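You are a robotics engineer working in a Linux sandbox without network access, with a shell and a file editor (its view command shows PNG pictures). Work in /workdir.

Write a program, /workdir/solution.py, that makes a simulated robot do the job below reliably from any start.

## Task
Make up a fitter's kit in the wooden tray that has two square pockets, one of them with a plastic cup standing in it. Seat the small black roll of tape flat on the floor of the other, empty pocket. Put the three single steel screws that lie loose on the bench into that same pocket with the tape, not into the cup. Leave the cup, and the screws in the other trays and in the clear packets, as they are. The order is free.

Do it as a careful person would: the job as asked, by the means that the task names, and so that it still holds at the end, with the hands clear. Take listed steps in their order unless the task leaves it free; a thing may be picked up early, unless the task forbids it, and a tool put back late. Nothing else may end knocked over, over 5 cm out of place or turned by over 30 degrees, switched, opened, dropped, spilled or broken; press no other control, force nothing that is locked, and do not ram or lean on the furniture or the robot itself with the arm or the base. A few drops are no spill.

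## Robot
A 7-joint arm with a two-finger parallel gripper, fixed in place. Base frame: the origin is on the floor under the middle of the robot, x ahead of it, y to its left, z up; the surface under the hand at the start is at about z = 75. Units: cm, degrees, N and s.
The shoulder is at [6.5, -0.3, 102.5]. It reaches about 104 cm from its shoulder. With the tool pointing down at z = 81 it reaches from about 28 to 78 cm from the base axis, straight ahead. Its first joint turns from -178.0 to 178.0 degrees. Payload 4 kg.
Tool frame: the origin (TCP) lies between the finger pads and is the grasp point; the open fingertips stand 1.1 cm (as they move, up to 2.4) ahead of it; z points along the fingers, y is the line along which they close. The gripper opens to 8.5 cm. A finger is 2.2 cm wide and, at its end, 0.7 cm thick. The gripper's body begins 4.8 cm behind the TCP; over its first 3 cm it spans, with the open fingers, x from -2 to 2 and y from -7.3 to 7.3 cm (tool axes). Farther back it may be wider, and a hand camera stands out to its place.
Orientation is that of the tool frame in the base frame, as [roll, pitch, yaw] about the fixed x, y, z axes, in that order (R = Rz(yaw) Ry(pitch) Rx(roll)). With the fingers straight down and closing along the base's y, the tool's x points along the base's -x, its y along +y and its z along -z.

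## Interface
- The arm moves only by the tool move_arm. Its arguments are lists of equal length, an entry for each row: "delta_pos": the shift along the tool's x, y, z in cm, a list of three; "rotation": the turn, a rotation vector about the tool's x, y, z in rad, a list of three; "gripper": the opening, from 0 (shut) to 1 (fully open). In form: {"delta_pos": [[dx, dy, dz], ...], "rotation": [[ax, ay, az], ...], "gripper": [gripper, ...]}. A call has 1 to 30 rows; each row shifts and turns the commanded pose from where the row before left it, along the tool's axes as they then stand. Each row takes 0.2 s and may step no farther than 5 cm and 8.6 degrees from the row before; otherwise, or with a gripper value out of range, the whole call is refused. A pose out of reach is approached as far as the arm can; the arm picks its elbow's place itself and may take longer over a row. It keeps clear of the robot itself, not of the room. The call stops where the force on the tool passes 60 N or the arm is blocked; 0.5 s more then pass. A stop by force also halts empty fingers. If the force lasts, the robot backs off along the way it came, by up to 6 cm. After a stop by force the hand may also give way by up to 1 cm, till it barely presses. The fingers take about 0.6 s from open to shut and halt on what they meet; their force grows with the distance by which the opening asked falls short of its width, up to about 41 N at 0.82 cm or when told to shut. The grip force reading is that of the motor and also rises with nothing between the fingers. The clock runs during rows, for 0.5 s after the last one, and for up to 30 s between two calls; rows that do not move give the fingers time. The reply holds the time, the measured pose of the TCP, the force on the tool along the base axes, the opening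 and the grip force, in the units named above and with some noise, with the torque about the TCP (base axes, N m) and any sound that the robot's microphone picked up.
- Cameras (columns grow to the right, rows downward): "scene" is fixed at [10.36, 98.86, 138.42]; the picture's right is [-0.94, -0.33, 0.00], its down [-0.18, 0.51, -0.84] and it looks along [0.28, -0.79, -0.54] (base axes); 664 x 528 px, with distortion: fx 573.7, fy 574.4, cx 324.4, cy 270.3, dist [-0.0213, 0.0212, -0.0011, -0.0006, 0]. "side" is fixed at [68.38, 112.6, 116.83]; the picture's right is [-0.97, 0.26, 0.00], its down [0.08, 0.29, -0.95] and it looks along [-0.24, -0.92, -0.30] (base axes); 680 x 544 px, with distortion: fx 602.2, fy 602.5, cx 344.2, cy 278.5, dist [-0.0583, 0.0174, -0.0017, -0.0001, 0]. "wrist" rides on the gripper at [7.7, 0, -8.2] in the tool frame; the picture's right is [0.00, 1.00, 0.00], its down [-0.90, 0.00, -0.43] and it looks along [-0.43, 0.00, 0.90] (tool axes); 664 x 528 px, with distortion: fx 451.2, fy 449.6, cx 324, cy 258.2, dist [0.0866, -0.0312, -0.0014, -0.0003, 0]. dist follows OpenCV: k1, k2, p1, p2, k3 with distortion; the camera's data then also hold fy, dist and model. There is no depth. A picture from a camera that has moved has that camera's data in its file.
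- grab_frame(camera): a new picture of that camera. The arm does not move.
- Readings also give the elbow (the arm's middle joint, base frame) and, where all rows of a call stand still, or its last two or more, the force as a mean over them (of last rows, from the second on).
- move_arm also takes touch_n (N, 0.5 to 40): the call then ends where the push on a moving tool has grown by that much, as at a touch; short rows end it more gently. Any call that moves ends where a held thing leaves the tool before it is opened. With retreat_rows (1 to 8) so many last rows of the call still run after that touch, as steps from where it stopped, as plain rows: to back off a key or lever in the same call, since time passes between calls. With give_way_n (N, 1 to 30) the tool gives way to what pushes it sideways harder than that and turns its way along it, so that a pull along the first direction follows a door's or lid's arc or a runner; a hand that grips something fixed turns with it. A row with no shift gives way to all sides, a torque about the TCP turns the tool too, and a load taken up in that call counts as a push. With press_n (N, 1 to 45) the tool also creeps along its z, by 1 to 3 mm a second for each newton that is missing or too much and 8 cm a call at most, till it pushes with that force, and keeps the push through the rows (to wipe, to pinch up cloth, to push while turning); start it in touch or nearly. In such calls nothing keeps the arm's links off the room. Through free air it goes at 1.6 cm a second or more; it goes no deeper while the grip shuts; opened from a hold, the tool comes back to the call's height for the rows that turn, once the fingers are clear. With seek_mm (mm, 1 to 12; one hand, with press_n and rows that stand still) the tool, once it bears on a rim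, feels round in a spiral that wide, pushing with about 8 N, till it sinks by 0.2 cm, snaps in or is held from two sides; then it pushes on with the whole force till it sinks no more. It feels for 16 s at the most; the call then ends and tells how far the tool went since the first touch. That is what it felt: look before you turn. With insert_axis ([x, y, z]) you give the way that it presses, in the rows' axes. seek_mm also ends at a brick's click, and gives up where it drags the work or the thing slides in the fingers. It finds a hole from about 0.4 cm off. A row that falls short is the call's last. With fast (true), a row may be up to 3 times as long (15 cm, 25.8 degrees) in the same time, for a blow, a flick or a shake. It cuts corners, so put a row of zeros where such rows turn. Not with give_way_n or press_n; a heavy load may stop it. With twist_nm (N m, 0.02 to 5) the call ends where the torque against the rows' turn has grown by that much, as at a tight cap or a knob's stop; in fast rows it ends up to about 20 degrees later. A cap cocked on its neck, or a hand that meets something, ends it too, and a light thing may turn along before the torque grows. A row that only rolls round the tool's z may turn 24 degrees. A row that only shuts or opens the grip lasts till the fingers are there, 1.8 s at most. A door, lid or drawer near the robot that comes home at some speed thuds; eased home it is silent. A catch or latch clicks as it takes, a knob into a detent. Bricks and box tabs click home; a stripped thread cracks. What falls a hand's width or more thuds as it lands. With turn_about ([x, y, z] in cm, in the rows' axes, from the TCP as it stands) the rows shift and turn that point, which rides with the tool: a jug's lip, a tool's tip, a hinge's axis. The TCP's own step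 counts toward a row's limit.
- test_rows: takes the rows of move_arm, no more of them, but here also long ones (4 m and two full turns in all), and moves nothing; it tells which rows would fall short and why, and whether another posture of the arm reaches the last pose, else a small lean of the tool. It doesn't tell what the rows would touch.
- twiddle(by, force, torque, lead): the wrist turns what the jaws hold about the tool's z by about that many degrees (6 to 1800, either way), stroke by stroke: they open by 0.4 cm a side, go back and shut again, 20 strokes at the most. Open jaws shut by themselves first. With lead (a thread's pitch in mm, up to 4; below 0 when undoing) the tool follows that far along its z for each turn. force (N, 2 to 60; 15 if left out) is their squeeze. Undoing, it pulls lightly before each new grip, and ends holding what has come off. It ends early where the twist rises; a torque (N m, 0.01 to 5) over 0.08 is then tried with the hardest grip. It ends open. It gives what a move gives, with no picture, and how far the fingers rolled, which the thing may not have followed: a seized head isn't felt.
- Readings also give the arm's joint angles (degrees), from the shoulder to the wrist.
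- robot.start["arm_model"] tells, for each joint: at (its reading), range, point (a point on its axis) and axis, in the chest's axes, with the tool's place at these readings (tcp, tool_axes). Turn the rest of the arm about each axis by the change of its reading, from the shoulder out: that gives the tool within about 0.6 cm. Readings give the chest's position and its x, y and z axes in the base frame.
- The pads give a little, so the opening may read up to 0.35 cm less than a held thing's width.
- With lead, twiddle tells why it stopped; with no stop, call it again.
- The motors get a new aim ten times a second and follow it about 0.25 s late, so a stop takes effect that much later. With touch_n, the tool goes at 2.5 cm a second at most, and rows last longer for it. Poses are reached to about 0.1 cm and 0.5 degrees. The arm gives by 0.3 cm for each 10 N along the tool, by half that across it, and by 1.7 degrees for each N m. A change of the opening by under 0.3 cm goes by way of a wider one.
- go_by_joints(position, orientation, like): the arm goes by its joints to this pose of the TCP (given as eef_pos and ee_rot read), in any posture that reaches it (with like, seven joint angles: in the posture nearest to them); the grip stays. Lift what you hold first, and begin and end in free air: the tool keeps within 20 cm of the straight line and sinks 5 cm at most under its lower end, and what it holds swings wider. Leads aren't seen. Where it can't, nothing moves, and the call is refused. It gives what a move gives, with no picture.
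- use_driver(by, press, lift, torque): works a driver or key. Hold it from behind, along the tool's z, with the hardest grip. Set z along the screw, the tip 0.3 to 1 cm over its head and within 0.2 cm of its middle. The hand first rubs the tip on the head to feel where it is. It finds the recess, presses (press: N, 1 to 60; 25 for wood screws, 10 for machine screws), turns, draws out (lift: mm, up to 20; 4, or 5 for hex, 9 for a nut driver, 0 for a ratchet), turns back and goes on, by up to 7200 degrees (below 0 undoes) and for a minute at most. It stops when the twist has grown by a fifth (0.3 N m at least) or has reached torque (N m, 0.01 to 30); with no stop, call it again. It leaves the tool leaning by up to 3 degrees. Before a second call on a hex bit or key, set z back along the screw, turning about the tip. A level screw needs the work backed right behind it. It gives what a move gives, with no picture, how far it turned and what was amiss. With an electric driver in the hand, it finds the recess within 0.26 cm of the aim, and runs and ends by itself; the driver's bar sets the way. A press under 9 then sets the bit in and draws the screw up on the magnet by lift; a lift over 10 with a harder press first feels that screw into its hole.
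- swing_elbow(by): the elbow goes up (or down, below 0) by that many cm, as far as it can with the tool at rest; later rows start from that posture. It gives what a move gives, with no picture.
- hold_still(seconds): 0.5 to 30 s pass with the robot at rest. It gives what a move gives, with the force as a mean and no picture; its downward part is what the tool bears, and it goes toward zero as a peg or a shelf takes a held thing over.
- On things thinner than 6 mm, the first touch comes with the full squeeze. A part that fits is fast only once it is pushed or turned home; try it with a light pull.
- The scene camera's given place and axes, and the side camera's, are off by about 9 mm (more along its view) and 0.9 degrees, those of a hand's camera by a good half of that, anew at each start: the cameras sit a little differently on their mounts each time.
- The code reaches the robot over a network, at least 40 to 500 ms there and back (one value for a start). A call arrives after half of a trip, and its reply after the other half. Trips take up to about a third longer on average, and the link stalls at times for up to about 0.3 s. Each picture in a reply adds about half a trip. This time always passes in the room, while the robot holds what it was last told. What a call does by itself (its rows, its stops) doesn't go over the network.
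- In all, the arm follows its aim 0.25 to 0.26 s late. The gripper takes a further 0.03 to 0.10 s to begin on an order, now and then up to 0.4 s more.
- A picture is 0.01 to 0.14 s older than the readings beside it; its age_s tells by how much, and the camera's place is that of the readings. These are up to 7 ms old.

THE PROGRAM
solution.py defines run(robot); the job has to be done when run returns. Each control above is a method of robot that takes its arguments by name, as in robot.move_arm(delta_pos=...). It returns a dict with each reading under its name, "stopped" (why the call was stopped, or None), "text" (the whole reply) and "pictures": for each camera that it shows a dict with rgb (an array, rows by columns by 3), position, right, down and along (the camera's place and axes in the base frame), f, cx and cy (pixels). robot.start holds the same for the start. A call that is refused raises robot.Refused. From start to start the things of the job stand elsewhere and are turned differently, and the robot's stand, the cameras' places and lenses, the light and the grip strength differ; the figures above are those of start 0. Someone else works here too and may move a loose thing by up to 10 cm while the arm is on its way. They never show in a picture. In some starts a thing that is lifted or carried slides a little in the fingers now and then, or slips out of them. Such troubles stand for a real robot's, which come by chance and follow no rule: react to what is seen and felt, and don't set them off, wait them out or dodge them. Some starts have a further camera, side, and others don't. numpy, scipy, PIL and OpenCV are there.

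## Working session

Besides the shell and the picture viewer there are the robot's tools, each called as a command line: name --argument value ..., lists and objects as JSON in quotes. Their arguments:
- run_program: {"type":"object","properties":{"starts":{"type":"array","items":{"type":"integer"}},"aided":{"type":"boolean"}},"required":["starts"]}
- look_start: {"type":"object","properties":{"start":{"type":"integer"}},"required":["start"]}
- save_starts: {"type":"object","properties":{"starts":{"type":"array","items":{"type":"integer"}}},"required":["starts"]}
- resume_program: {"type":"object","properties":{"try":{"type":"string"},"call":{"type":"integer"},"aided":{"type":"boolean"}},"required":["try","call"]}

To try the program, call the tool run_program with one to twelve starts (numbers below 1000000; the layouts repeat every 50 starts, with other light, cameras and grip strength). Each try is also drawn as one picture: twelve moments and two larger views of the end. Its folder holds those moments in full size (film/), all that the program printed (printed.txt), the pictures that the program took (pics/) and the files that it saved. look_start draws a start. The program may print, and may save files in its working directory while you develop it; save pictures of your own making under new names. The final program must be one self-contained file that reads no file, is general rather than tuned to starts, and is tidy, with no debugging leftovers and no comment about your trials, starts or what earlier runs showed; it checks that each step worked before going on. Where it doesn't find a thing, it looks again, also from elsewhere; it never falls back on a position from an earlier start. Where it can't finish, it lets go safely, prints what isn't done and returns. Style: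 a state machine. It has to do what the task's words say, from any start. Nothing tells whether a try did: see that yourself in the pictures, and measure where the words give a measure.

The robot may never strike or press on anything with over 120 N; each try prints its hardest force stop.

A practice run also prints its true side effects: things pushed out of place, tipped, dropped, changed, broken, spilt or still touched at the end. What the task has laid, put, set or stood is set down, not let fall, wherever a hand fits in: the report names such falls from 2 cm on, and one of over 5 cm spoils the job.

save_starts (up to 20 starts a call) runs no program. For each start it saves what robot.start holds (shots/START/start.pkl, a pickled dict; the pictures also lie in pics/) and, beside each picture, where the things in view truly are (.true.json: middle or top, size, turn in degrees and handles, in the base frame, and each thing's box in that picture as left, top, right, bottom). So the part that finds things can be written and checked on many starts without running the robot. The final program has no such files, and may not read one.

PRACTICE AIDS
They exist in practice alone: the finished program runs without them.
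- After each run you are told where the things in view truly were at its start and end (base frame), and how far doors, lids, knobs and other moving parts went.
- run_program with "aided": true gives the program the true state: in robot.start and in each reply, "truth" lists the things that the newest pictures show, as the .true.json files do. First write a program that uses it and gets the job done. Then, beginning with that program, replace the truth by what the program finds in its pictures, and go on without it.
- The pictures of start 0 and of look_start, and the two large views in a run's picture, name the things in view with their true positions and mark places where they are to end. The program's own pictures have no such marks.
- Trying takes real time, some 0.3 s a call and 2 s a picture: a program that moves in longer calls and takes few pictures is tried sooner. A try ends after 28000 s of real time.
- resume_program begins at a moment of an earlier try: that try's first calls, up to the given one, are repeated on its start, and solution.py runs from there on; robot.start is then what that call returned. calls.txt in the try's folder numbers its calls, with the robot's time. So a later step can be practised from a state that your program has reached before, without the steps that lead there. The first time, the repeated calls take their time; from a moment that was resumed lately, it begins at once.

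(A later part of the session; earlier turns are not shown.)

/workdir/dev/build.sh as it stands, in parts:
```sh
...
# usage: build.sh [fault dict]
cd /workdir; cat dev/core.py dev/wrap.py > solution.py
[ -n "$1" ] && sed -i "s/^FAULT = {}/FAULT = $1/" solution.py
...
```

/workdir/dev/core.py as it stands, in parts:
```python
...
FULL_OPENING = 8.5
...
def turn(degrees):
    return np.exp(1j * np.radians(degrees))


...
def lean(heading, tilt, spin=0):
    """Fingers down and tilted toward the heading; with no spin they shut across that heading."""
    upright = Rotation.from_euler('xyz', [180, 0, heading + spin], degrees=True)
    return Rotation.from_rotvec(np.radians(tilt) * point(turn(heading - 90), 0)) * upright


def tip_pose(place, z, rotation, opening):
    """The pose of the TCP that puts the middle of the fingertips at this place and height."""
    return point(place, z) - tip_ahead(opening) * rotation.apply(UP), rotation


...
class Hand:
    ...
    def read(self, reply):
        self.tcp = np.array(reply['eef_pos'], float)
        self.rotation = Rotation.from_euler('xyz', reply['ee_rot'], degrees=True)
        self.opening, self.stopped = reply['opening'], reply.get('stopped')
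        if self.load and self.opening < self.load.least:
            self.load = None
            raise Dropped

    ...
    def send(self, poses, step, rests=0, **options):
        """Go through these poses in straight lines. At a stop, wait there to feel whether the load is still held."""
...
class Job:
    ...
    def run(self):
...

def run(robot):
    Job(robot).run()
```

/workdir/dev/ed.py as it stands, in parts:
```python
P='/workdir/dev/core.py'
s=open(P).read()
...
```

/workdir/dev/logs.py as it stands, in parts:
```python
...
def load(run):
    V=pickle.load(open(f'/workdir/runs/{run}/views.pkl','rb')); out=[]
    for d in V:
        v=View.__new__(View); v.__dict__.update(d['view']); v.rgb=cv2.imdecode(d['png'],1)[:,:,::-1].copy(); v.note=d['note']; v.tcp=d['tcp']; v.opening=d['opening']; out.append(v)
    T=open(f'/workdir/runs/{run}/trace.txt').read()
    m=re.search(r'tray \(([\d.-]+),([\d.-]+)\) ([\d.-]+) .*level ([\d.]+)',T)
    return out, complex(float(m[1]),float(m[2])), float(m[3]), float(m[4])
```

View /tmp/pockets.png

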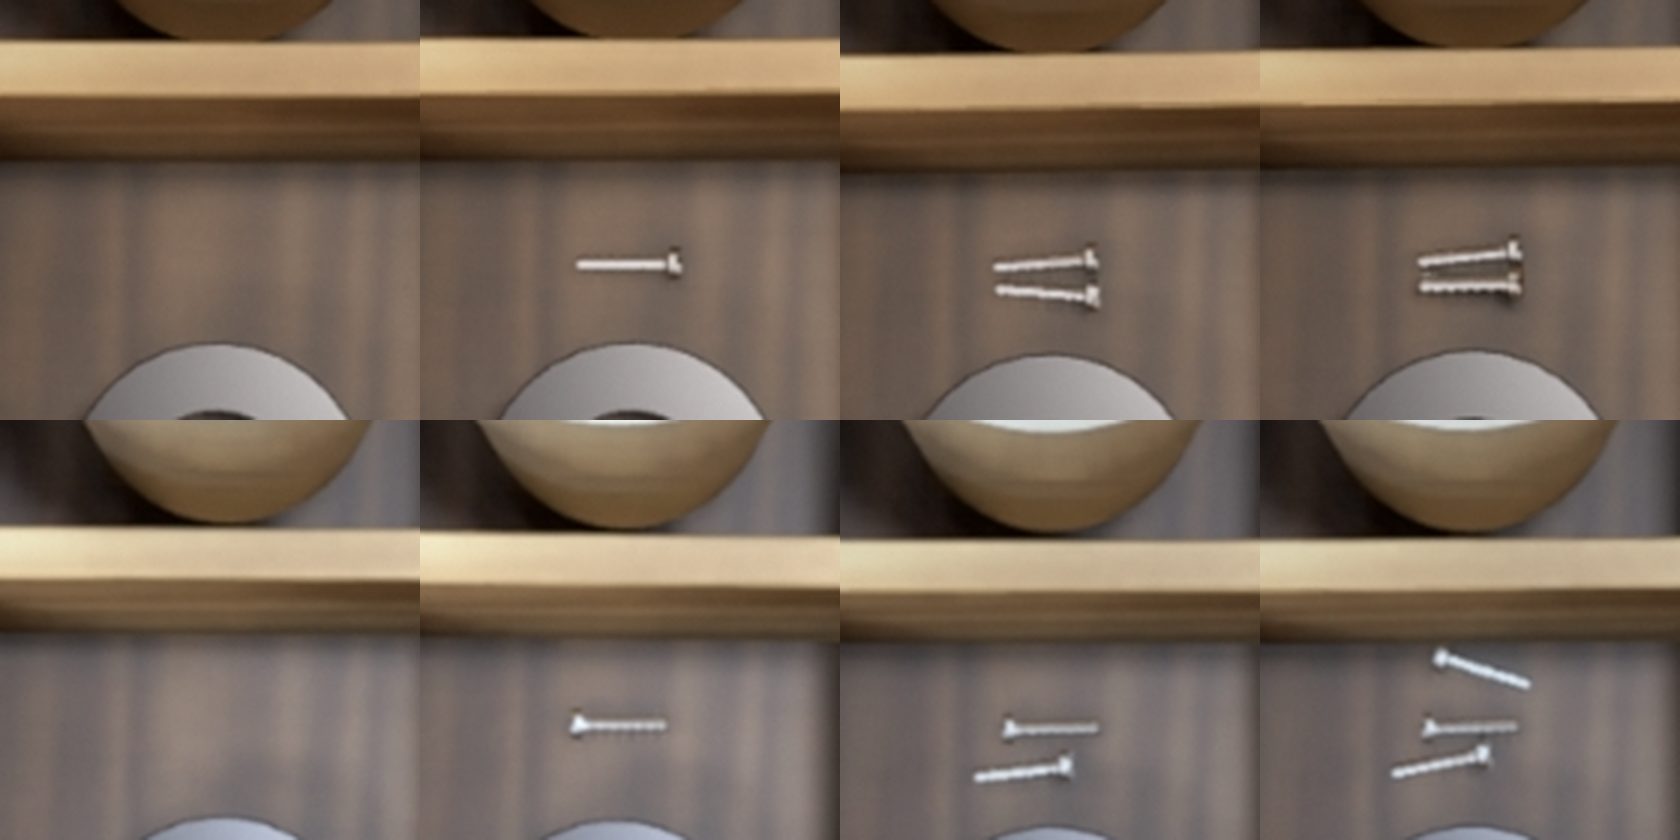

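```bash
cd /workdir; cp solution.py dev/final_89f7bea1.py; python3 - <<'E'
src=open('dev/core.py').read()
src=src[:src.index('def run(robot):')]+'''def run(robot):
    hand = Hand(robot)
    spot = 83.7 + 13.4j
    for tilt, back, height in ((50, 2.0, 11), (58, 1.0, 10.5), (18, 1.0, 10.5)):
        pose = tip_pose(spot - (back + 2) * turn(11), 75.2 + height, lean(11, tilt), FULL_OPENING)
        if tilt > 20:
            pose = tip_pose(spot + (tilt - 48) * 0.25 * turn(11), 75.2 + height + 2, lean(11, tilt - 12), FULL_OPENING)
        hand.send([pose], 2.5)
        robot.hold_still(seconds=0.8)
        reply = robot.grab_frame(camera='wrist')
        print(tilt, hand.stopped, [t for t in reply.get('truth', []) if 'screw' in str(t) and 'tray' not in str(t)])
'''
open('solution.py','w').write(src)
E
```

```text
(no output)
```

resume_program --try "029_start42" --call 111 --aided true

```text
start 42: the program ran to its end; ended at 235 s after 9 calls; force stops 0; side effects: none; picture: runs/030_start42/film.png
truly, at the start (base frame, cm): black insulating tape middle [36.2, 33.1, 75.9], turned -50.0 degrees; screw middle [24.5, 49.0, 75.2], turned 68.0 degrees; screw middle [33.4, 50.0, 75.2], turned 2.0 degrees; screw middle [41.7, 31.9, 75.2], turned 29.0 degrees; earbud case lid middle [39.9, 13.2, 77.4], turned to -0.0 degrees (shut 0.0, open 100.0); black phone middle [49.9, 10.1, 75.9], turned -71.0 degrees; earbud case middle [39.9, 13.3, 76.0], turned -42.0 degrees; green bottle cap middle [49.1, 21.2, 76.2], turned -90.0 degrees; fennel sachet middle [50.5, 21.1, 75.4], its own corners [[46.4, 24.6, 75.4], [46.4, 17.6, 75.4], [54.5, 17.6, 75.4], [54.5, 24.6, 75.4]], 100% lying open; small oil bottle middle [60.3, 14.6, 76.5], turned 111.0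 degrees; blanking plate middle [50.6, 25.0, 76.5], turned -180.0 degrees; blanking plate middle [51.8, 28.5, 78.2], turned -97.0 degrees; blanking plate middle [45.4, 27.4, 76.8], turned 180.0 degrees; oil bottle cap middle [62.4, 15.5, 76.6], turned 111.0 degrees; blanking plate middle [50.3, 27.7, 76.6], turned 37.0 degrees; blanking plate middle [57.6, 26.1, 77.4], turned 152.0 degrees
truly, at the end (base frame, cm): black insulating tape middle [80.1, 12.7, 76.6], turned -93.0 degrees; divided wooden tray near part top [81.5, 12.8, 75.7], turned 11.0 degrees; screw middle [83.7, 13.4, 75.9], turned -84.0 degrees; screw middle [84.2, 13.5, 75.9], turned -75.0 degrees; screw middle [83.7, 13.4, 76.3], turned -80.0 degrees; divided wooden tray middle [85.7, 13.6, 77.9], turned 11.0 degrees; plastic cup middle [90.4, 14.6, 79.5], turned -90.0 degrees; screw tray middle [79.8, 27.7, 77.9], turned -29.0 degrees; oil bottle cap middle [62.4, 15.5, 76.6], turned 111.0 degrees; clear wrapper middle [66.0, 24.4, 75.6], its own corners [[62.2, 24.5, 75.6], [66.6, 20.7, 76.4], [69.8, 24.1, 75.3], [65.3, 28.0, 76.2]], 100% lying open; pink string middle [62.2, 19.1, 75.4]; blanking plate middle [100.5, 10.8, 76.1], turned 149.0 degrees; small oil bottle middle [60.3, 14.6, 76.5], turned 111.0 degrees; blanking plate middle [102.4, 13.2, 76.5], turned -32.0 degrees; blanking plate middle [102.8, 10.1, 75.5], turned 4.0 degrees; piano switch middle [71.5, 34.3, 76.4], turned -94.0 degrees
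truly, parts that move: earbud case lid turns from 0 (shut) to 100 (open) degrees: -0 at the start, -0 to -0 on the way, -0 at the end; piano switch rocker turns from 0 (shut) to 10 (open) degrees: 0 at the start, 0 to 0 on the way, 0 at the end; piano switch rocker turns from 0 (shut) to 10 (open) degrees: 0 at the start, 0 to 0 on the way, 0 at the end; piano switch rocker turns from 0 (shut) to 10 (open) degrees: 0 at the start, 0 to 0 on the way, 0 at the end; piano switch rocker turns from 0 (shut) to 10 (open) degrees: -0 at the start, -0 to -0 on the way, -0 at the end
50 None [{'name': 'screw', 'centre': [83.7, 13.4, 75.9], 'size': [1.8, 0.6, 0.5], 'yaw': -84.0, 'tilt': 64, 'foot_top_z': [75.5, 76.4]}, {'name': 'screw', 'centre': [84.2, 13.5, 75.9], 'size': [1.8, 0.6, 0.5], 'yaw': -75.0, 'tilt': 5, 'foot_top_z': [75.6, 76.2]}, {'name': 'screw', 'centre': [83.7, 13.4, 76.3], 'size': [1.8, 0.6, 0.5], 'yaw': -80.0, 'tilt': 12, 'foot_top_z': [75.9, 76.8]}]
58 None [{'name': 'screw', 'centre': [83.7, 13.4, 75.9], 'size': [1.8, 0.6, 0.5], 'yaw': -84.0, 'tilt': 64, 'foot_top_z': [75.5, 76.4]}, {'name': 'screw', 'centre': [84.2, 13.5, 75.9], 'size': [1.8, 0.6, 0.5], 'yaw': -75.0, 'tilt': 5, 'foot_top_z': [75.6, 76.2]}, {'name': 'screw', 'centre': [83.7, 13.4, 76.3], 'size': [1.8, 0.6, 0.5], 'yaw': -80.0, 'tilt': 12, 'foot_top_z': [75.9, 76.8]}]
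18 None [{'name': 'screw', 'centre': [83.7, 13.4, 75.9], 'size': [1.8, 0.6, 0.5], 'yaw': -84.0, 'tilt': 64, 'foot_top_z': [75.5, 76.4]}, {'name': 'screw', 'centre': [84.2, 13.5, 75.9], 'size': [1.8, 0.6, 0.5], 'yaw': -75.0, 'tilt': 5, 'foot_top_z': [75.6, 76.2]}, {'name': 'screw', 'centre': [83.7, 13.4, 76.3], 'size': [1.8, 0.6, 0.5], 'yaw': -80.0, 'tilt': 12, 'foot_top_z': [75.9, 76.8]}]
```

```bash
cd /workdir; cp dev/final_89f7bea1.py solution.py; md5sum solution.py; ls runs | tail -3; ls runs/$(ls runs | tail -1)/pics
```

```text
89f7bea1ae38c996922bea71d1a75f3e  solution.py
029_start42
029_start43
030_start42
139_wrist.json
139_wrist.png
143_wrist.json
143_wrist.png
146_wrist.json
146_wrist.png
```

run_program --starts '[44,45,46,47,48,49]'

```text
start 44: the program ran to its end; ended at 274 s after 139 calls; force stops 0; side effects: none; picture: runs/031_start44/film.png
truly, at the start (base frame, cm): black insulating tape middle [46.1, 40.1, 75.9], turned -78.0 degrees; divided wooden tray near part top [86.5, 12.7, 75.7], turned 11.0 degrees; screw middle [36.2, 65.3, 75.2], turned 69.0 degrees; screw middle [42.8, 60.9, 75.2], turned -169.0 degrees; screw middle [37.5, 47.0, 75.2], turned 157.0 degrees; spare phone middle [36.4, 23.2, 75.5], turned -82.0 degrees; blanking plate middle [50.4, 27.4, 76.8], turned 180.0 degrees; blanking plate middle [56.8, 28.5, 78.2], turned -97.0 degrees; blanking plate middle [55.3, 27.7, 76.6], turned 37.0 degrees; earbud case lid middle [44.9, 13.2, 77.4], turned to -0.0 degrees (shut 0.0, open 100.0); blanking plate middle [55.6, 25.0, 76.5], turned -180.0 degrees; green bottle cap middle [54.1, 21.2, 76.2], turned -90.0 degrees; earbud case middle [44.9, 13.4, 76.0], turned -42.0 degrees; blanking plate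 middle [59.2, 28.9, 76.4], turned -96.0 degrees; fennel sachet middle [55.5, 21.1, 75.4], its own corners [[51.4, 24.6, 75.4], [51.4, 17.6, 75.4], [59.5, 17.6, 75.4], [59.5, 24.6, 75.4]], 100% lying open; blanking plate middle [62.6, 26.1, 77.4], turned 152.0 degrees
truly, at the end (base frame, cm): black insulating tape middle [84.6, 12.8, 76.6], turned -111.0 degrees; divided wooden tray near part top [86.1, 13.0, 75.7], turned 10.0 degrees; screw middle [89.0, 13.6, 75.9], turned -77.0 degrees; screw middle [88.5, 13.4, 75.9], turned 98.0 degrees; screw middle [88.0, 13.3, 75.9], turned 110.0 degrees; divided wooden tray middle [90.4, 13.8, 77.9], turned 10.0 degrees; plastic cup middle [95.1, 14.6, 79.5], turned -91.0 degrees; screw tray middle [84.8, 27.7, 77.9], turned -29.0 degrees; oil bottle cap middle [67.4, 15.5, 76.6], turned 111.0 degrees; clear wrapper middle [70.9, 24.4, 75.6], its own corners [[67.2, 24.5, 75.6], [71.6, 20.7, 76.4], [74.8, 24.1, 75.3], [70.3, 28.1, 76.2]], 100% lying open; small oil bottle middle [65.3, 14.7, 76.5], turned 111.0 degrees; pink string middle [67.2, 19.1, 75.4]; blanking plate middle [103.3, 17.4, 76.5], turned 32.0 degrees; blanking plate middle [105.5, 10.8, 76.1], turned 149.0 degrees; blanking plate middle [105.4, 15.3, 75.5], turned 8.0 degrees; piano switch rocker middle [77.5, 34.2, 76.6], turned to -0.0 degrees (shut 0.0, open 10.0)
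truly, parts that move: earbud case lid turns from 0 (shut) to 100 (open) degrees: -0 at the start, -0 to -0 on the way, -0 at the end; piano switch rocker turns from 0 (shut) to 10 (open) degrees: -0 at the start, -0 to -0 on the way, -0 at the end; piano switch rocker turns from 0 (shut) to 10 (open) degrees: 0 at the start, 0 to 0 on the way, 0 at the end; piano switch rocker turns from 0 (shut) to 10 (open) degrees: 0 at the start, 0 to 0 on the way, 0 at the end; piano switch rocker turns from 0 (shut) to 10 (open) degrees: 0 at the start, 0 to 0 on the way, 0 at the end

start 45: the program ran to its end; ended at 224 s after 124 calls; force stops 0; side effects: none; picture: runs/031_start45/film.png
truly, at the start (base frame, cm): black insulating tape middle [27.8, 52.0, 75.9], turned 66.0 degrees; divided wooden tray near part top [81.5, 17.7, 75.7], turned 11.0 degrees; screw middle [32.7, 57.5, 75.2], turned 116.0 degrees; screw middle [41.4, 59.0, 75.2], turned -79.0 degrees; screw middle [35.2, 39.0, 75.2], turned -122.0 degrees; black phone middle [49.9, 15.1, 75.9], turned -71.0 degrees; small oil bottle middle [60.3, 19.6, 76.5], turned 111.0 degrees; earbud case lid middle [39.9, 18.2, 77.4], turned to -0.0 degrees (shut 0.0, open 100.0); oil bottle cap middle [62.4, 20.5, 76.6], turned 111.0 degrees; green bottle cap middle [49.1, 26.2, 76.2], turned -90.0 degrees; earbud case middle [39.9, 18.3, 76.0], turned -42.0 degrees; fennel sachet middle [50.5, 26.1, 75.4], its own corners [[46.4, 29.6, 75.4], [46.4, 22.6, 75.4], [54.5, 22.6, 75.4], [54.5, 29.6, 75.4]], 100% lying open; blanking plate middle [50.6, 30.0, 76.5], turned -180.0 degrees; blanking plate middle [57.6, 31.1, 77.4], turned 152.0 degrees; blanking plate middle [51.8, 33.5,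 78.2], turned -97.0 degrees; pink string middle [62.2, 24.1, 75.4]
truly, at the end (base frame, cm): black insulating tape middle [80.0, 17.8, 76.6], turned 65.0 degrees; divided wooden tray near part top [81.4, 18.0, 75.7], turned 10.0 degrees; screw middle [83.1, 18.4, 75.9], turned 84.0 degrees; screw middle [84.3, 18.6, 75.9], turned -81.0 degrees; screw middle [83.6, 18.5, 75.9], turned -96.0 degrees; divided wooden tray middle [85.7, 18.7, 77.9], turned 10.0 degrees; plastic cup middle [90.4, 19.6, 79.5], turned -91.0 degrees; screw tray middle [79.8, 32.7, 77.9], turned -29.0 degrees; oil bottle cap middle [62.4, 20.5, 76.6], turned 111.0 degrees; clear wrapper middle [66.0, 29.4, 75.6], its own corners [[62.2, 29.5, 75.6], [66.6, 25.7, 76.4], [69.8, 29.1, 75.3], [65.3, 33.0, 76.2]], 100% lying open; blanking plate middle [98.3, 22.4, 76.5], turned 32.0 degrees; small oil bottle middle [60.3, 19.6, 76.5], turned 111.0 degrees; pink string middle [62.2, 24.1, 75.4]; blanking plate middle [100.5, 15.8, 76.1], turned 149.0 degrees; blanking plate middle [100.4, 20.3, 75.5], turned 8.0 degrees; piano switch rocker middle [72.5, 39.2, 76.6], turned to -0.0 degrees (shut 0.0, open 10.0)
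truly, parts that move: earbud case lid turns from 0 (shut) to 100 (open) degrees: -0 at the start, -0 to -0 on the way, -0 at the end; piano switch rocker turns from 0 (shut) to 10 (open) degrees: 0 at the start, 0 to 0 on the way, -0 at the end

start 46: the program ran to its end; ended at 270 s after 123 calls; force stops 0; side effects: none; picture: runs/031_start46/film.png
truly, at the start (base frame, cm): black insulating tape middle [26.1, 42.1, 75.9], turned 162.0 degrees; screw middle [36.3, 61.6, 75.2], turned -106.0 degrees; screw middle [32.6, 53.8, 75.2], turned -175.0 degrees; screw middle [27.5, 32.5, 75.2], turned 94.0 degrees; spare phone middle [31.4, 23.2, 75.5], turned -82.0 degrees
truly, at the end (base frame, cm): black insulating tape middle [80.1, 12.5, 76.6], turned 156.0 degrees; divided wooden tray near part top [81.5, 12.7, 75.7], turned 11.0 degrees; screw middle [83.8, 13.3, 75.9], turned -81.0 degrees; screw middle [83.3, 13.1, 75.9], turned 103.0 degrees; screw middle [84.4, 13.5, 75.9], turned 102.0 degrees; divided wooden tray middle [85.7, 13.6, 77.9], turned 11.0 degrees; plastic cup middle [90.4, 14.5, 79.5], turned -90.0 degrees; screw tray middle [79.8, 27.7, 77.9], turned -29.0 degrees; oil bottle cap middle [62.4, 15.5, 76.6], turned 111.0 degrees; clear wrapper middle [66.0, 24.4, 75.6], its own corners [[62.2, 24.5, 75.6], [66.6, 20.7, 76.4], [69.8, 24.1, 75.3], [65.3, 28.0, 76.2]], 100% lying open; small oil bottle middle [60.3, 14.6, 76.5], turned 111.0 degrees; pink string middle [62.2, 19.1, 75.4]; blanking plate middle [98.3, 17.4, 76.5], turned 32.0 degrees; blanking plate middle [100.5, 10.8, 76.1], turned 149.0 degrees; blanking plate middle [100.4, 15.3, 75.5], turned 8.0 degrees; piano switch rocker middle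 [72.5, 34.2, 76.6], turned to -0.0 degrees (shut 0.0, open 10.0)
truly, parts that move: piano switch rocker turns from 0 (shut) to 10 (open) degrees: 0 at the start, 0 to 0 on the way, 0 at the end; piano switch rocker turns from 0 (shut) to 10 (open) degrees: 0 at the start, 0 to 0 on the way, 0 at the end; earbud case lid turns from 0 (shut) to 100 (open) degrees: -0 at the start, -0 to -0 on the way, -0 at the end; piano switch rocker turns from 0 (shut) to 10 (open) degrees: -0 at the start, -0 to -0 on the way, -0 at the end; piano switch rocker turns from 0 (shut) to 10 (open) degrees: 0 at the start, 0 to 0 on the way, 0 at the end

start 47: the program ran to its end; ended at 257 s after 111 calls; force stops 0; side effects: none; picture: runs/031_start47/film.png
truly, at the start (base frame, cm): black insulating tape middle [40.7, 31.4, 75.9], turned -82.0 degrees; divided wooden tray near part top [81.5, 7.7, 75.7], turned 11.0 degrees; screw middle [35.4, 39.1, 75.2], turned 147.0 degrees; screw middle [29.9, 44.0, 75.2], turned 101.0 degrees; screw middle [23.3, 29.9, 75.2], turned 58.0 degrees; earbud case lid middle [39.9, 8.2, 77.4], turned to -0.0 degrees (shut 0.0, open 100.0); green bottle cap middle [49.1, 16.2, 76.2], turned -90.0 degrees; blanking plate middle [45.4, 22.4, 76.8], turned 180.0 degrees; blanking plate middle [51.8, 23.5, 78.2], turned -97.0 degrees; blanking plate middle [50.6, 20.0, 76.5], turned -180.0 degrees; earbud case middle [39.9, 8.3, 76.0], turned -42.0 degrees; blanking plate middle [50.3, 22.7, 76.6], turned 37.0 degrees; fennel sachet middle [50.5, 16.1, 75.4], its own corners [[46.4, 19.6, 75.4], [46.4, 12.6, 75.4], [54.5, 12.6, 75.4], [54.5, 19.6, 75.4]], 100% lying open; black phone middle [49.9, 5.1, 75.9],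 turned -71.0 degrees; blanking plate middle [57.6, 21.1, 77.4], turned 152.0 degrees; blanking plate middle [54.2, 23.9, 76.4], turned -97.0 degrees
truly, at the end (base frame, cm): black insulating tape middle [80.1, 7.4, 76.6], turned -107.0 degrees; divided wooden tray near part top [81.5, 7.7, 75.7], turned 11.0 degrees; screw middle [84.1, 8.2, 75.9], turned 104.0 degrees; screw middle [84.7, 8.2, 75.9], turned 93.0 degrees; screw middle [83.6, 8.4, 75.9], turned -77.0 degrees; divided wooden tray middle [85.7, 8.6, 77.9], turned 11.0 degrees; plastic cup middle [90.4, 9.5, 79.5], turned -90.0 degrees; screw tray middle [79.8, 22.7, 77.9], turned -29.0 degrees; oil bottle cap middle [62.4, 10.5, 76.6], turned 111.0 degrees; clear wrapper middle [66.0, 19.4, 75.6], its own corners [[62.2, 19.5, 75.6], [66.6, 15.7, 76.4], [69.8, 19.1, 75.3], [65.3, 23.0, 76.2]], 100% lying open; small oil bottle middle [60.3, 9.6, 76.5], turned 111.0 degrees; pink string middle [62.2, 14.1, 75.4]; blanking plate middle [98.3, 12.4, 76.5], turned 32.0 degrees; blanking plate middle [100.5, 5.8, 76.1], turned 149.0 degrees; blanking plate middle [100.4, 10.3, 75.5], turned 8.0 degrees; piano switch rocker middle [72.5, 29.2, 76.6], turned to -0.0 degrees (shut 0.0, open 10.0)
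truly, parts that move: earbud case lid turns from 0 (shut) to 100 (open) degrees: -0 at the start, -0 to -0 on the way, -0 at the end; piano switch rocker turns from 0 (shut) to 10 (open) degrees: 0 at the start, 0 to 0 on the way, 0 at the end; piano switch rocker turns from 0 (shut) to 10 (open) degrees: 0 at the start, 0 to 0 on the way, 0 at the end; piano switch rocker turns from 0 (shut) to 10 (open) degrees: 0 at the start, 0 to 0 on the way, -0 at the end; piano switch rocker turns from 0 (shut) to 10 (open) degrees: -0 at the start, -0 to -0 on the way, -0 at the end

start 48: the program ran to its end; ended at 242 s after 132 calls; force stops 0; side effects: cover was pushed out of place; cover was pushed out of place; cover was pushed out of place; picture: runs/031_start48/film.png
truly, at the start (base frame, cm): black insulating tape middle [33.3, 46.7, 75.9], turned -99.0 degrees; screw middle [37.6, 48.2, 75.2], turned -96.0 degrees; screw middle [23.2, 43.5, 75.2], turned 66.0 degrees; screw middle [44.4, 30.9, 75.2], turned -80.0 degrees; earbud case lid middle [39.9, 13.2, 77.4], turned to -0.0 degrees (shut 0.0, open 100.0); earbud case middle [39.9, 13.3, 76.0], turned -42.0 degrees; black phone middle [49.9, 10.1, 75.9], turned -71.0 degrees; green bottle cap middle [49.1, 21.2, 76.2], turned -90.0 degrees; fennel sachet middle [50.5, 21.1, 75.4], its own corners [[46.4, 24.6, 75.4], [46.4, 17.6, 75.4], [54.5, 17.6, 75.4], [54.5, 24.6, 75.4]], 100% lying open; blanking plate middle [50.6, 25.0, 76.5], turned -180.0 degrees; blanking plate middle [45.4, 27.4, 76.8], turned 180.0 degrees; blanking plate middle [51.8, 28.5, 78.2], turned -97.0 degrees; blanking plate middle [50.3, 27.7, 76.6], turned 37.0 degrees; small oil bottle middle [60.3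, 14.6, 76.5], turned 111.0 degrees; blanking plate middle [57.6, 26.1, 77.4], turned 152.0 degrees; spare phone middle [31.4, 23.2, 75.5], turned -82.0 degrees
truly, at the end (base frame, cm): black insulating tape middle [80.0, 12.2, 76.6], turned -147.0 degrees; divided wooden tray near part top [81.4, 12.6, 75.7], turned 12.0 degrees; screw middle [84.2, 13.3, 75.9], turned -76.0 degrees; screw middle [83.7, 13.0, 75.9], turned -84.0 degrees; screw middle [83.2, 13.3, 75.9], turned -95.0 degrees; divided wooden tray middle [85.7, 13.5, 77.9], turned 12.0 degrees; plastic cup middle [90.3, 14.4, 79.5], turned -90.0 degrees; screw tray middle [79.8, 27.7, 77.9], turned -29.0 degrees; oil bottle cap middle [62.4, 15.5, 76.6], turned 111.0 degrees; clear wrapper middle [66.0, 24.4, 75.6], its own corners [[62.2, 24.5, 75.6], [66.6, 20.7, 76.4], [69.8, 24.1, 75.3], [65.3, 28.0, 76.2]], 100% lying open; small oil bottle middle [60.3, 14.6, 76.5], turned 111.0 degrees; blanking plate middle [98.3, 17.4, 76.5], turned 32.0 degrees; pink string middle [62.2, 19.1, 75.4]; blanking plate middle [100.5, 10.8, 76.1], turned 149.0 degrees; blanking plate middle [100.4, 15.3, 75.5], turned 8.0 degrees; piano switch rocker middle [72.5, 34.2, 76.6], turned to -0.0 degrees (shut 0.0, open 10.0)
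truly, parts that move: earbud case lid turns from 0 (shut) to 100 (open) degrees: -0 at the start, -0 to -0 on the way, -0 at the end; piano switch rocker turns from 0 (shut) to 10 (open) degrees: 0 at the start, 0 to 0 on the way, 0 at the end; piano switch rocker turns from 0 (shut) to 10 (open) degrees: 0 at the start, 0 to 0 on the way, 0 at the end; piano switch rocker turns from 0 (shut) to 10 (open) degrees: -0 at the start, -0 to -0 on the way, -0 at the end; piano switch rocker turns from 0 (shut) to 10 (open) degrees: -0 at the start, -0 to -0 on the way, -0 at the end

start 49: the program ran to its end; ended at 224 s after 120 calls; force stops 0; side effects: none; picture: runs/031_start49/film.png
truly, at the start (base frame, cm): black insulating tape middle [39.9, 41.6, 75.9], turned -113.0 degrees; divided wooden tray near part top [81.5, 7.7, 75.7], turned 11.0 degrees; screw middle [41.3, 63.0, 75.2], turned -163.0 degrees; jute sacking middle [52.4, -14.4, 76.0], its own corners [[32.2, 8.5, 75.3], [41.9, -44.6, 75.2], [74.9, -38.6, 75.4], [64.6, 12.4, 75.4]], 70% lying open; black phone middle [49.9, 5.1, 75.9], turned -71.0 degrees; earbud case lid middle [39.9, 8.2, 77.4], turned to -0.0 degrees (shut 0.0, open 100.0); earbud case middle [39.9, 8.4, 76.0], turned -42.0 degrees; small oil bottle middle [60.3, 9.7, 76.5], turned 111.0 degrees; green bottle cap middle [49.1, 16.2, 76.2], turned -90.0 degrees; oil bottle cap middle [62.4, 10.5, 76.6], turned 111.0 degrees; fennel sachet middle [50.5, 16.1, 75.4], its own corners [[46.4, 19.6, 75.4], [46.4, 12.6, 75.4], [54.5, 12.6, 75.4], [54.5, 19.6, 75.4]], 100% lying open
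truly, at the end (base frame, cm): black insulating tape middle [79.8, 7.8, 76.6], turned -153.0 degrees; divided wooden tray near part top [81.3, 8.0, 75.7], turned 10.0 degrees; screw middle [83.2, 8.3, 75.9], turned 117.0 degrees; screw middle [83.9, 8.5, 75.9], turned 101.0 degrees; screw middle [84.4, 8.4, 75.9], turned 93.0 degrees; divided wooden tray middle [85.6, 8.8, 77.9], turned 10.0 degrees; plastic cup middle [90.3, 9.6, 79.5], turned -91.0 degrees; screw tray middle [79.8, 22.7, 77.9], turned -29.0 degrees; oil bottle cap middle [62.4, 10.5, 76.6], turned 111.0 degrees; clear wrapper middle [65.9, 19.4, 75.6], its own corners [[62.2, 19.5, 75.6], [66.6, 15.7, 76.4], [69.8, 19.1, 75.3], [65.3, 23.1, 76.2]], 100% lying open; pink string middle [62.2, 14.1, 75.4]; small oil bottle middle [60.3, 9.7, 76.5], turned 111.0 degrees; blanking plate middle [98.3, 12.4, 76.5], turned 32.0 degrees; blanking plate middle [100.5, 5.8, 76.1], turned 149.0 degrees; blanking plate middle [100.4, 10.3, 75.5], turned 8.0 degrees; piano switch rocker middle [72.5, 29.2, 76.6], turned to -0.0 degrees (shut 0.0, open 10.0)
truly, parts that move: earbud case lid turns from 0 (shut) to 100 (open) degrees: -0 at the start, -0 to -0 on the way, -0 at the end; piano switch rocker turns from 0 (shut) to 10 (open) degrees: 0 at the start, 0 to 0 on the way, 0 at the end; piano switch rocker turns from 0 (shut) to 10 (open) degrees: 0 at the start, 0 to 0 on the way, 0 at the end; piano switch rocker turns from 0 (shut) to 10 (open) degrees: -0 at the start, -0 to -0 on the way, -0 at the end; piano switch rocker turns from 0 (shut) to 10 (open) degrees: -0 at the start, -0 to -0 on the way, -0 at the end; piano switch rocker turns from 0 (shut) to 10 (open) degrees: 0 at the start,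 0 to 0 on the way, 0 at the end; piano switch rocker turns from 0 (shut) to 10 (open) degrees: -0 at the start, -0 to -0 on the way, -0 at the end; piano switch rocker turns from 0 (shut) to 10 (open) degrees: 0 at the start, 0 to 0 on the way, 0 at the end
```

View /workdir/runs/031_start48/film.png

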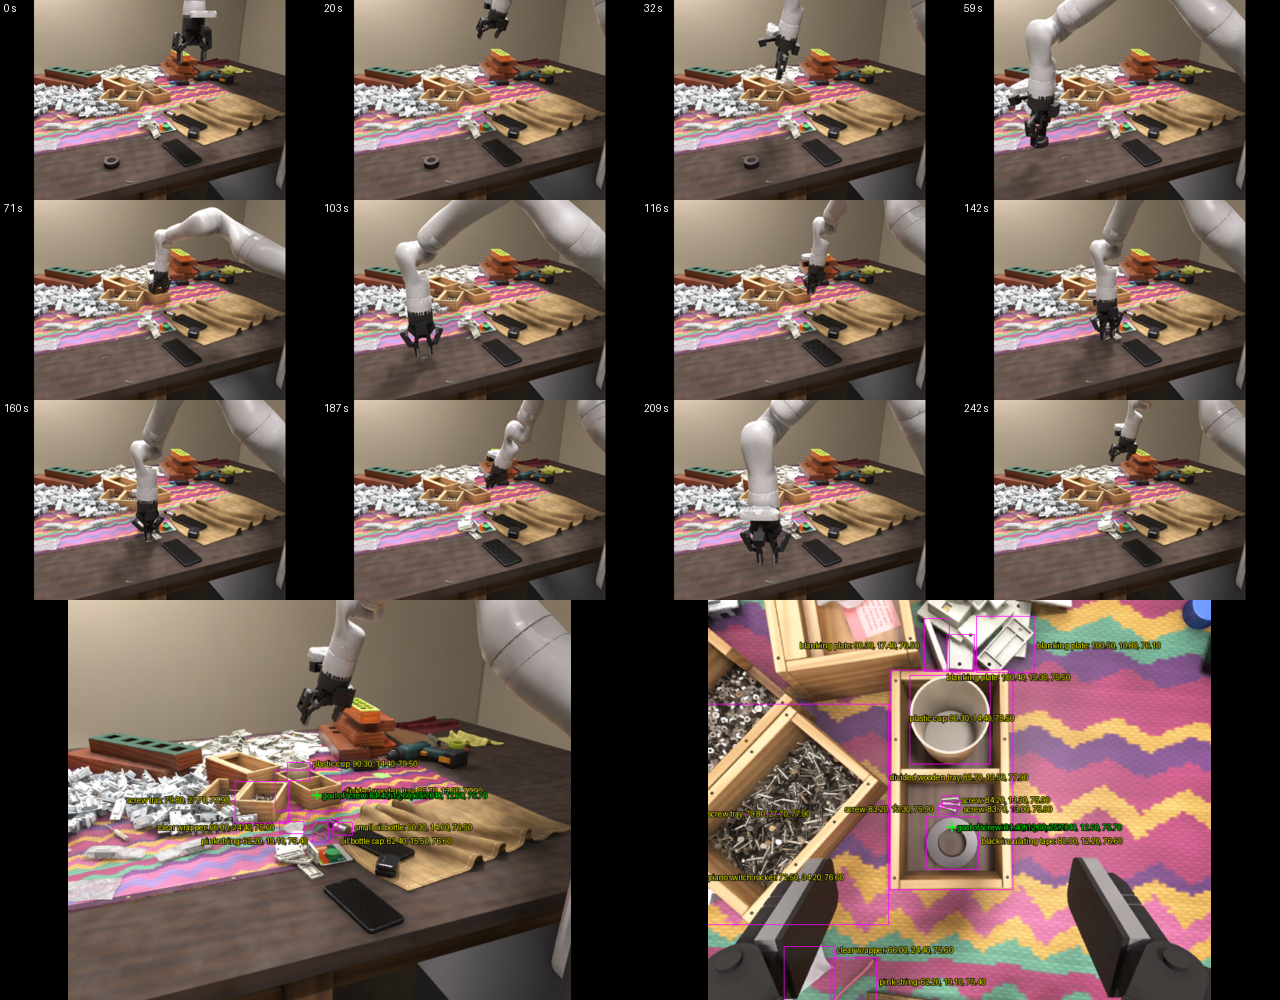

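```bash
cd /workdir; cat runs/031_start48/calls.txt | sed -n 40,140p | tr '\n' ';'; echo; ls runs/031_start48/pics | grep png | tr '\n' ' '; echo; ls dev; ls shots | tr '\n' ' '; cat dev/build.sh
```

```text
40 74.6 s move_arm;41 75.6 s move_arm;42 77.0 s move_arm;43 78.4 s hold_still;44 78.5 s grab_frame;45 96.0 s move_arm;46 97.4 s hold_still;47 97.5 s grab_frame;48 100.1 s move_arm;49 103.1 s move_arm;50 105.1 s move_arm;51 106.8 s move_arm;52 108.4 s move_arm;53 109.2 s move_arm;54 111.6 s move_arm;55 116.2 s move_arm;56 117.6 s move_arm;57 119.0 s hold_still;58 119.0 s grab_frame;59 121.9 s move_arm;60 123.9 s move_arm;61 125.0 s move_arm;62 126.5 s move_arm;63 127.5 s move_arm;64 128.8 s move_arm;65 130.2 s hold_still;66 130.2 s grab_frame;67 133.7 s move_arm;68 135.1 s hold_still;69 135.2 s grab_frame;70 137.1 s move_arm;71 140.1 s move_arm;72 142.0 s move_arm;73 143.6 s move_arm;74 145.0 s move_arm;75 146.7 s move_arm;76 147.7 s move_arm;77 149.3 s move_arm;78 150.7 s hold_still;79 150.8 s grab_frame;80 153.1 s move_arm;81 156.1 s move_arm;82 157.8 s move_arm;83 159.8 s move_arm;84 160.7 s move_arm;85 162.1 s move_arm;86 164.2 s move_arm;87 165.6 s hold_still;88 165.7 s grab_frame;89 168.2 s move_arm;90 171.2 s move_arm;91 173.2 s move_arm;92 174.6 s move_arm;93 175.8 s move_arm;94 177.2 s move_arm;95 178.8 s move_arm;96 179.6 s move_arm;97 181.6 s move_arm;98 184.5 s move_arm;99 185.8 s move_arm;100 187.2 s hold_still;101 187.3 s grab_frame;102 190.2 s move_arm;103 192.1 s move_arm;104 193.3 s move_arm;105 194.7 s move_arm;106 195.6 s move_arm;107 197.2 s move_arm;108 198.7 s hold_still;109 198.8 s grab_frame;110 203.9 s move_arm;111 205.3 s hold_still;112 205.3 s grab_frame;113 208.6 s move_arm;114 211.6 s move_arm;115 213.7 s move_arm;116 215.2 s move_arm;117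 216.8 s move_arm;118 217.6 s move_arm;119 220.6 s move_arm;120 226.0 s move_arm;121 227.4 s move_arm;122 228.8 s hold_still;123 228.8 s grab_frame;124 231.6 s move_arm;125 233.4 s move_arm;126 234.6 s move_arm;127 236.1 s move_arm;128 237.1 s move_arm;129 238.6 s move_arm;130 240.0 s hold_still;131 240.0 s grab_frame;132 242.0 s move_arm;
000_scene.png 000_side.png 000_wrist.png 005_wrist.png 009_wrist.png 012_wrist.png 016_wrist.png 020_wrist.png 023_wrist.png 027_wrist.png 031_wrist.png 044_wrist.png 055_wrist.png 059_wrist.png 073_wrist.png 082_wrist.png 086_wrist.png 098_wrist.png 108_wrist.png 124_wrist.png 133_wrist.png 136_wrist.png 149_wrist.png 158_wrist.png 
aided.py
aided_drop.py
base.py
build.sh
core.py
data.py
ed.py
final_89f7bea1.py
lib.py
logs.py
mont.py
pk.py
pk2.py
pk3.py
see.py
show.py
t_cal.py
t_cal2.py
t_cal3.py
t_cal4.py
t_cal5.py
t_cal6.py
t_core.py
t_det.py
t_det2.py
t_det3.py
t_det4.py
t_det5.py
t_mask.py
t_mat.py
t_tray0.py
t_tray1.py
tr.sh
vis.py
wrap.py
0 1 10 11 12 13 14 15 16 17 18 19 2 3 4 5 6 7 8 9 #!/bin/bash
# usage: build.sh [fault dict]
cd /workdir; cat dev/core.py dev/wrap.py > solution.py
[ -n "$1" ] && sed -i "s/^FAULT = {}/FAULT = $1/" solution.py
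python3 -m py_compile solution.py && echo built; rm -rf __pycache__
```

```bash
cd /workdir; python3 - <<'E'
from PIL import Image
fs=[f'runs/031_start48/pics/{n:03d}_wrist.png' for n in (86,98,108)]
im=Image.new('RGB',(664*3,528))
for i,f in enumerate(fs): im.paste(Image.open(f),(664*i,0))
im.save('/tmp/s48.png')
E
cat dev/wrap.py; cat dev/data.py; cat dev/logs.py
```

```text
# ---- practice wrapper (not part of the final program)
import pickle as _pickle, time as _time, traceback as _tb
_T, _V, _S = [], [], []
FAULT = {}
def _f(p): return '(%.2f,%.2f)' % (p.real, p.imag)
def _install(robot):
    rng = np.random.default_rng(int(robot.start['pictures']['wrist']['rgb'].sum()))
    send0, look0 = Hand.send, Hand.look
    left = dict(FAULT)
    def send(self, poses, step, rests=0, **o):
        kind = 'tape' if self.load is TAPE_GRIP else 'screw' if self.load else None
        try:
            late = kind == 'screw' and left.get('late') and step == 3.5 and len(poses) >= 3 and rng.random() < 0.8
            if late or kind and left.get(kind, 0) > 0 and step in (3.5, 3) and len(poses) >= 1 and rng.random() < 0.45:
                left['late' if late else kind] -= 1
                k = len(poses) - 1 - rng.integers(3) if late else rng.integers(len(poses)); a = self.tcp if k == 0 else poses[k - 1][0]
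                u = rng.random()
                if late and left.get('near'):
                    k = len(poses) - 1; a = poses[k - 1][0]; u = 1 - rng.uniform(4, 8) / np.linalg.norm(poses[k][0] - a)
                mid = a + (poses[k][0] - a) * u
                R0 = self.rotation if k == 0 else poses[k - 1][1]
                Rm = R0 * Rotation.from_rotvec((R0.inv() * poses[k][1]).as_rotvec() * u)
                send0(self, list(poses[:k]) + [(mid, Rm)], step)
                load, asked = self.load, self.asked; self.load = None; self.asked = load.release + 0.3
                send0(self, [(self.tcp, self.rotation)], 1, rests=1); self.asked = asked; self.load = load
                _S.append('FAULT@' + _f(place_of(self.tip)))
                send0(self, [(self.tcp, self.rotation)], 1, rests=3)
            return send0(self, poses, step, rests, **o)
        finally:
            r = self.last
            _T.append('   t%.0f tip %s err %.2f F %s open %.2f/%.0fN j %s %s %s' % (r['t'], self.tip.round(2), np.linalg.norm(self.tcp - poses[-1][0]), r['contact_force'], self.opening, r['finger_force'], np.round(r['joint angles']).astype(int), o or '', (self.stopped or '')[:50] + (' OUT-OF-REACH' if 'out of reach' in r.get('text', '') else '')))
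    read0 = Hand.read
    def read(self, reply): self.last = reply; read0(self, reply)
    def look(self):
        r = []
        grab = robot.grab_frame
        v = look0(self)
        _V.append(dict(note=_S[-1] if _S else '', png=cv2.imencode('.jpg', v.rgb[:, :, ::-1], [cv2.IMWRITE_JPEG_QUALITY, 97, cv2.IMWRITE_JPEG_SAMPLING_FACTOR, cv2.IMWRITE_JPEG_SAMPLING_FACTOR_444])[1], view={k: x for k, x in v.__dict__.items() if k != 'rgb'}, tcp=self.tcp, opening=self.opening))
        _T.append('   view %d' % (len(_V) - 1))
        return v
    Hand.send, Hand.look, Hand.read = send, look, read
    for name in 'survey search choose inspect grip_tape pinch_screw drag_screw carry aim set_down check_pocket after_drop after_hindrance finish'.split():
        def make(name, f):
            def g(self):
                _S.append(name); _T.append('%s misses %d drags %d balks %d searches %d in %d' % (name.upper(), self.misses, self.drags, self.balks, self.searches, self.screws_in_pocket)); t = _time.process_time()
                try: return f(self)
                finally:
                    if name == 'carry' and left.get('tray') and rng.random() < 0.6:
                        left['tray'] -= 1; d = rng.uniform(3, 9) * turn(rng.uniform(0, 360)); self.tray = self.tray._replace(place=self.tray.place + d, heading=self.tray.heading + rng.uniform(-20, 20)); _S.append('TRAY' + _f(d))
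                    if name in ('survey', 'search', 'check_pocket'): _T.append('  sightings ' + ' '.join('%s %.2f%s' % (_f(s.place), s.score, '*' * s.fresh) for s in self.sightings) + ' cpu %.1f' % (_time.process_time() - t))
                    if name in ('survey', 'aim', 'check_pocket') and self.tray: _T.append('  tray %s %.1f s%.2f c%.2f level %.2f offset %.2f mount %s' % (_f(self.tray.place), *self.tray[1:], self.level, self.tape_offset, self.hand.mount.round(3) if name == 'survey' else ''))
                    if name in ('inspect', 'choose') and self.target: _T.append('  target %s %.0f s%.2f %s' % (_f(self.target.place), self.target.heading, self.target.score, '*' * self.target.fresh))
            return g
        setattr(Job, name, make(name, getattr(Job, name)))
_run = run
def run(robot):
    _install(robot)
    try: _run(robot)
    except Exception: _T.append(_tb.format_exc()); raise
    finally:
        open('trace.txt', 'w').write('\n'.join(_T)); _pickle.dump(_V, open('views.pkl', 'wb'))
        short = dict(survey='V', search='SEARCH', choose='|', inspect='i', grip_tape='T', pinch_screw='p', drag_screw='d', carry='c', aim='a', set_down='s', check_pocket='k', after_drop='DROP', after_hindrance='HINDER', finish='.')
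        print(' '.join(short.get(s, s) for s in _S))
import sys,pickle,glob; sys.path.insert(0,'dev')
import numpy as np
from scipy.spatial.transform import Rotation as Rot
import see
N=pickle.load(open('tmp/mounts2.pkl','rb'))
N['012_start5']=N['011_start5']=np.r_[0.14,-0.68,0.6,np.radians([0.14,0.07,-0.08])]
N['011_start1']=np.r_[-0.26,0.2,-0.42,np.radians([-0.33,0.09,-0.56])]
def views(run, mod=see):
    L=pickle.load(open(f'runs/{run}/log.pkl','rb'))
    for l in L: l['view']=mod.View(l['pic'],l['p'],Rot.from_matrix(l['R']),l['opening'],N[run])
    return L
RUNS=list(N)
import pickle, sys, cv2, numpy as np, re
sys.path.insert(0,'/workdir/dev')
from core import *
def load(run):
    V=pickle.load(open(f'/workdir/runs/{run}/views.pkl','rb')); out=[]
    for d in V:
        v=View.__new__(View); v.__dict__.update(d['view']); v.rgb=cv2.imdecode(d['png'],1)[:,:,::-1].copy(); v.note=d['note']; v.tcp=d['tcp']; v.opening=d['opening']; out.append(v)
    T=open(f'/workdir/runs/{run}/trace.txt').read()
    m=re.search(r'tray \(([\d.-]+),([\d.-]+)\) ([\d.-]+) .*level ([\d.]+)',T)
    return out, complex(float(m[1]),float(m[2])), float(m[3]), float(m[4])
```

View /tmp/s48.png

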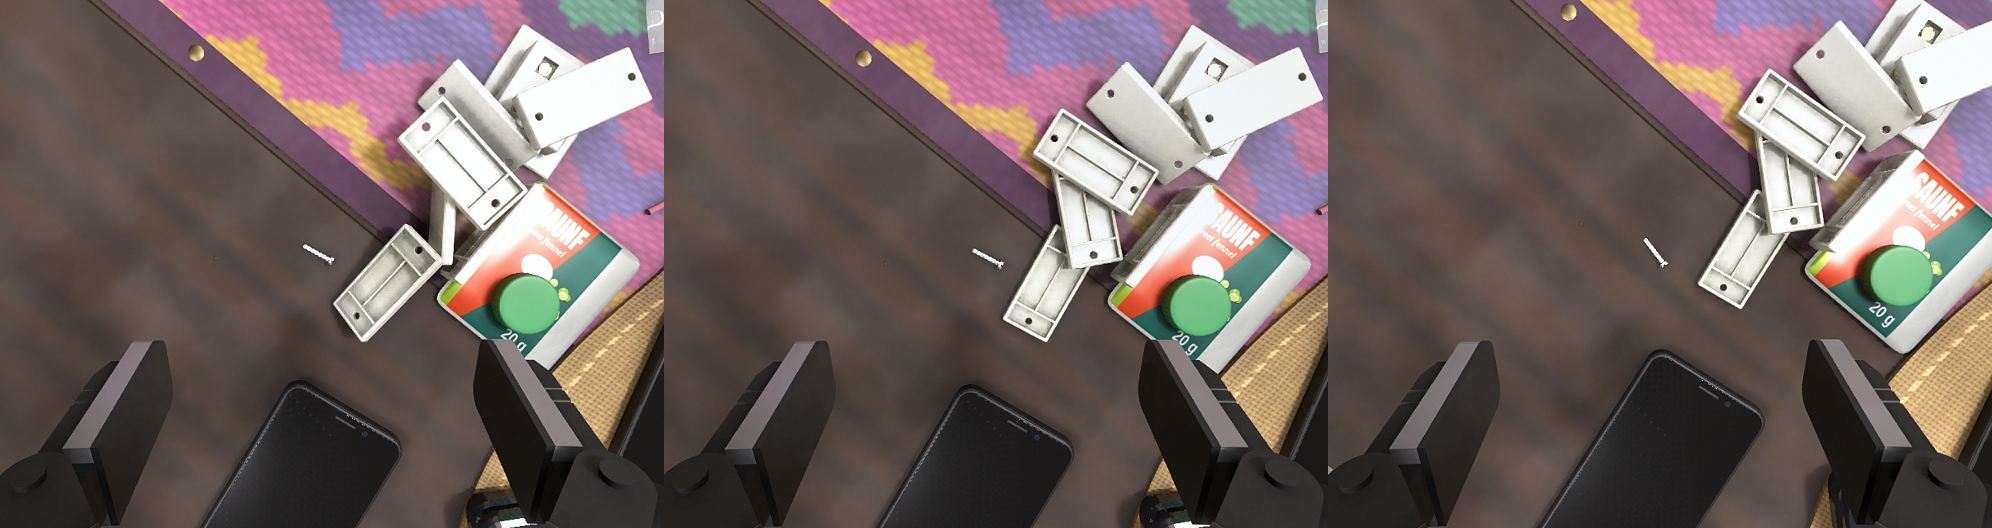

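```bash
cd /workdir; cat runs/031_start48/pics/086_wrist.json; echo; ls runs/*/views.pkl | wc -l; ls runs/*/views.pkl | sed 's/runs\///; s/\/views.pkl//' | tr '\n' ' '; echo; grep -n "side\|across" dev/aided.py | head; nproc; python3 -c "
import json,glob
for t in json.load(open(glob.glob('shots/0/pics/*scene.true.json')[0])):
    print(t) if 'plate' in str(t) and 40<t['centre'][0]<60 else None
" 2>&1 | cut -c1-260 | head -12
```

```text
{"position": [45.82, 31.82, 98.21], "right": [0.6324, -0.7747, 0.0023], "down": [-0.7717, -0.6297, 0.0898], "along": [-0.0681, -0.0586, -0.9959], "f": 451.2, "cx": 324.0, "cy": 258.2, "fy": 449.6, "dist": [0.0866, -0.0312, -0.0014, -0.0003, 0], "model": "radial", "age_s": 0.045}
90
015_start1 015_start5 016_start0 016_start11 016_start16 016_start17 016_start18 016_start2 016_start3 016_start8 017_start54 017_start56 017_start57 017_start59 017_start60 017_start62 017_start63 017_start64 017_start65 017_start69 018_start104 018_start106 018_start110 018_start113 018_start114 018_start69 019_start102 019_start103 019_start110 019_start111 019_start69 020_start200 020_start201 020_start202 020_start203 020_start204 020_start205 020_start206 020_start207 020_start208 020_start209 021_start210 021_start211 021_start212 021_start213 021_start214 021_start215 021_start216 021_start217 021_start218 021_start219 022_start250 022_start252 022_start253 022_start261 022_start264 023_start252 023_start253 023_start264 023_start267 024_start300 024_start303 024_start305 024_start307 024_start311 024_start316 024_start318 024_start319 025_start350 025_start354 025_start357 025_start361 025_start366 025_start369 026_start351 026_start352 026_start355 026_start358 026_start362 026_start363 026_start367 026_start368 027_start400 027_start403 027_start405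 027_start409 027_start411 027_start414 027_start416 027_start418 
2
```

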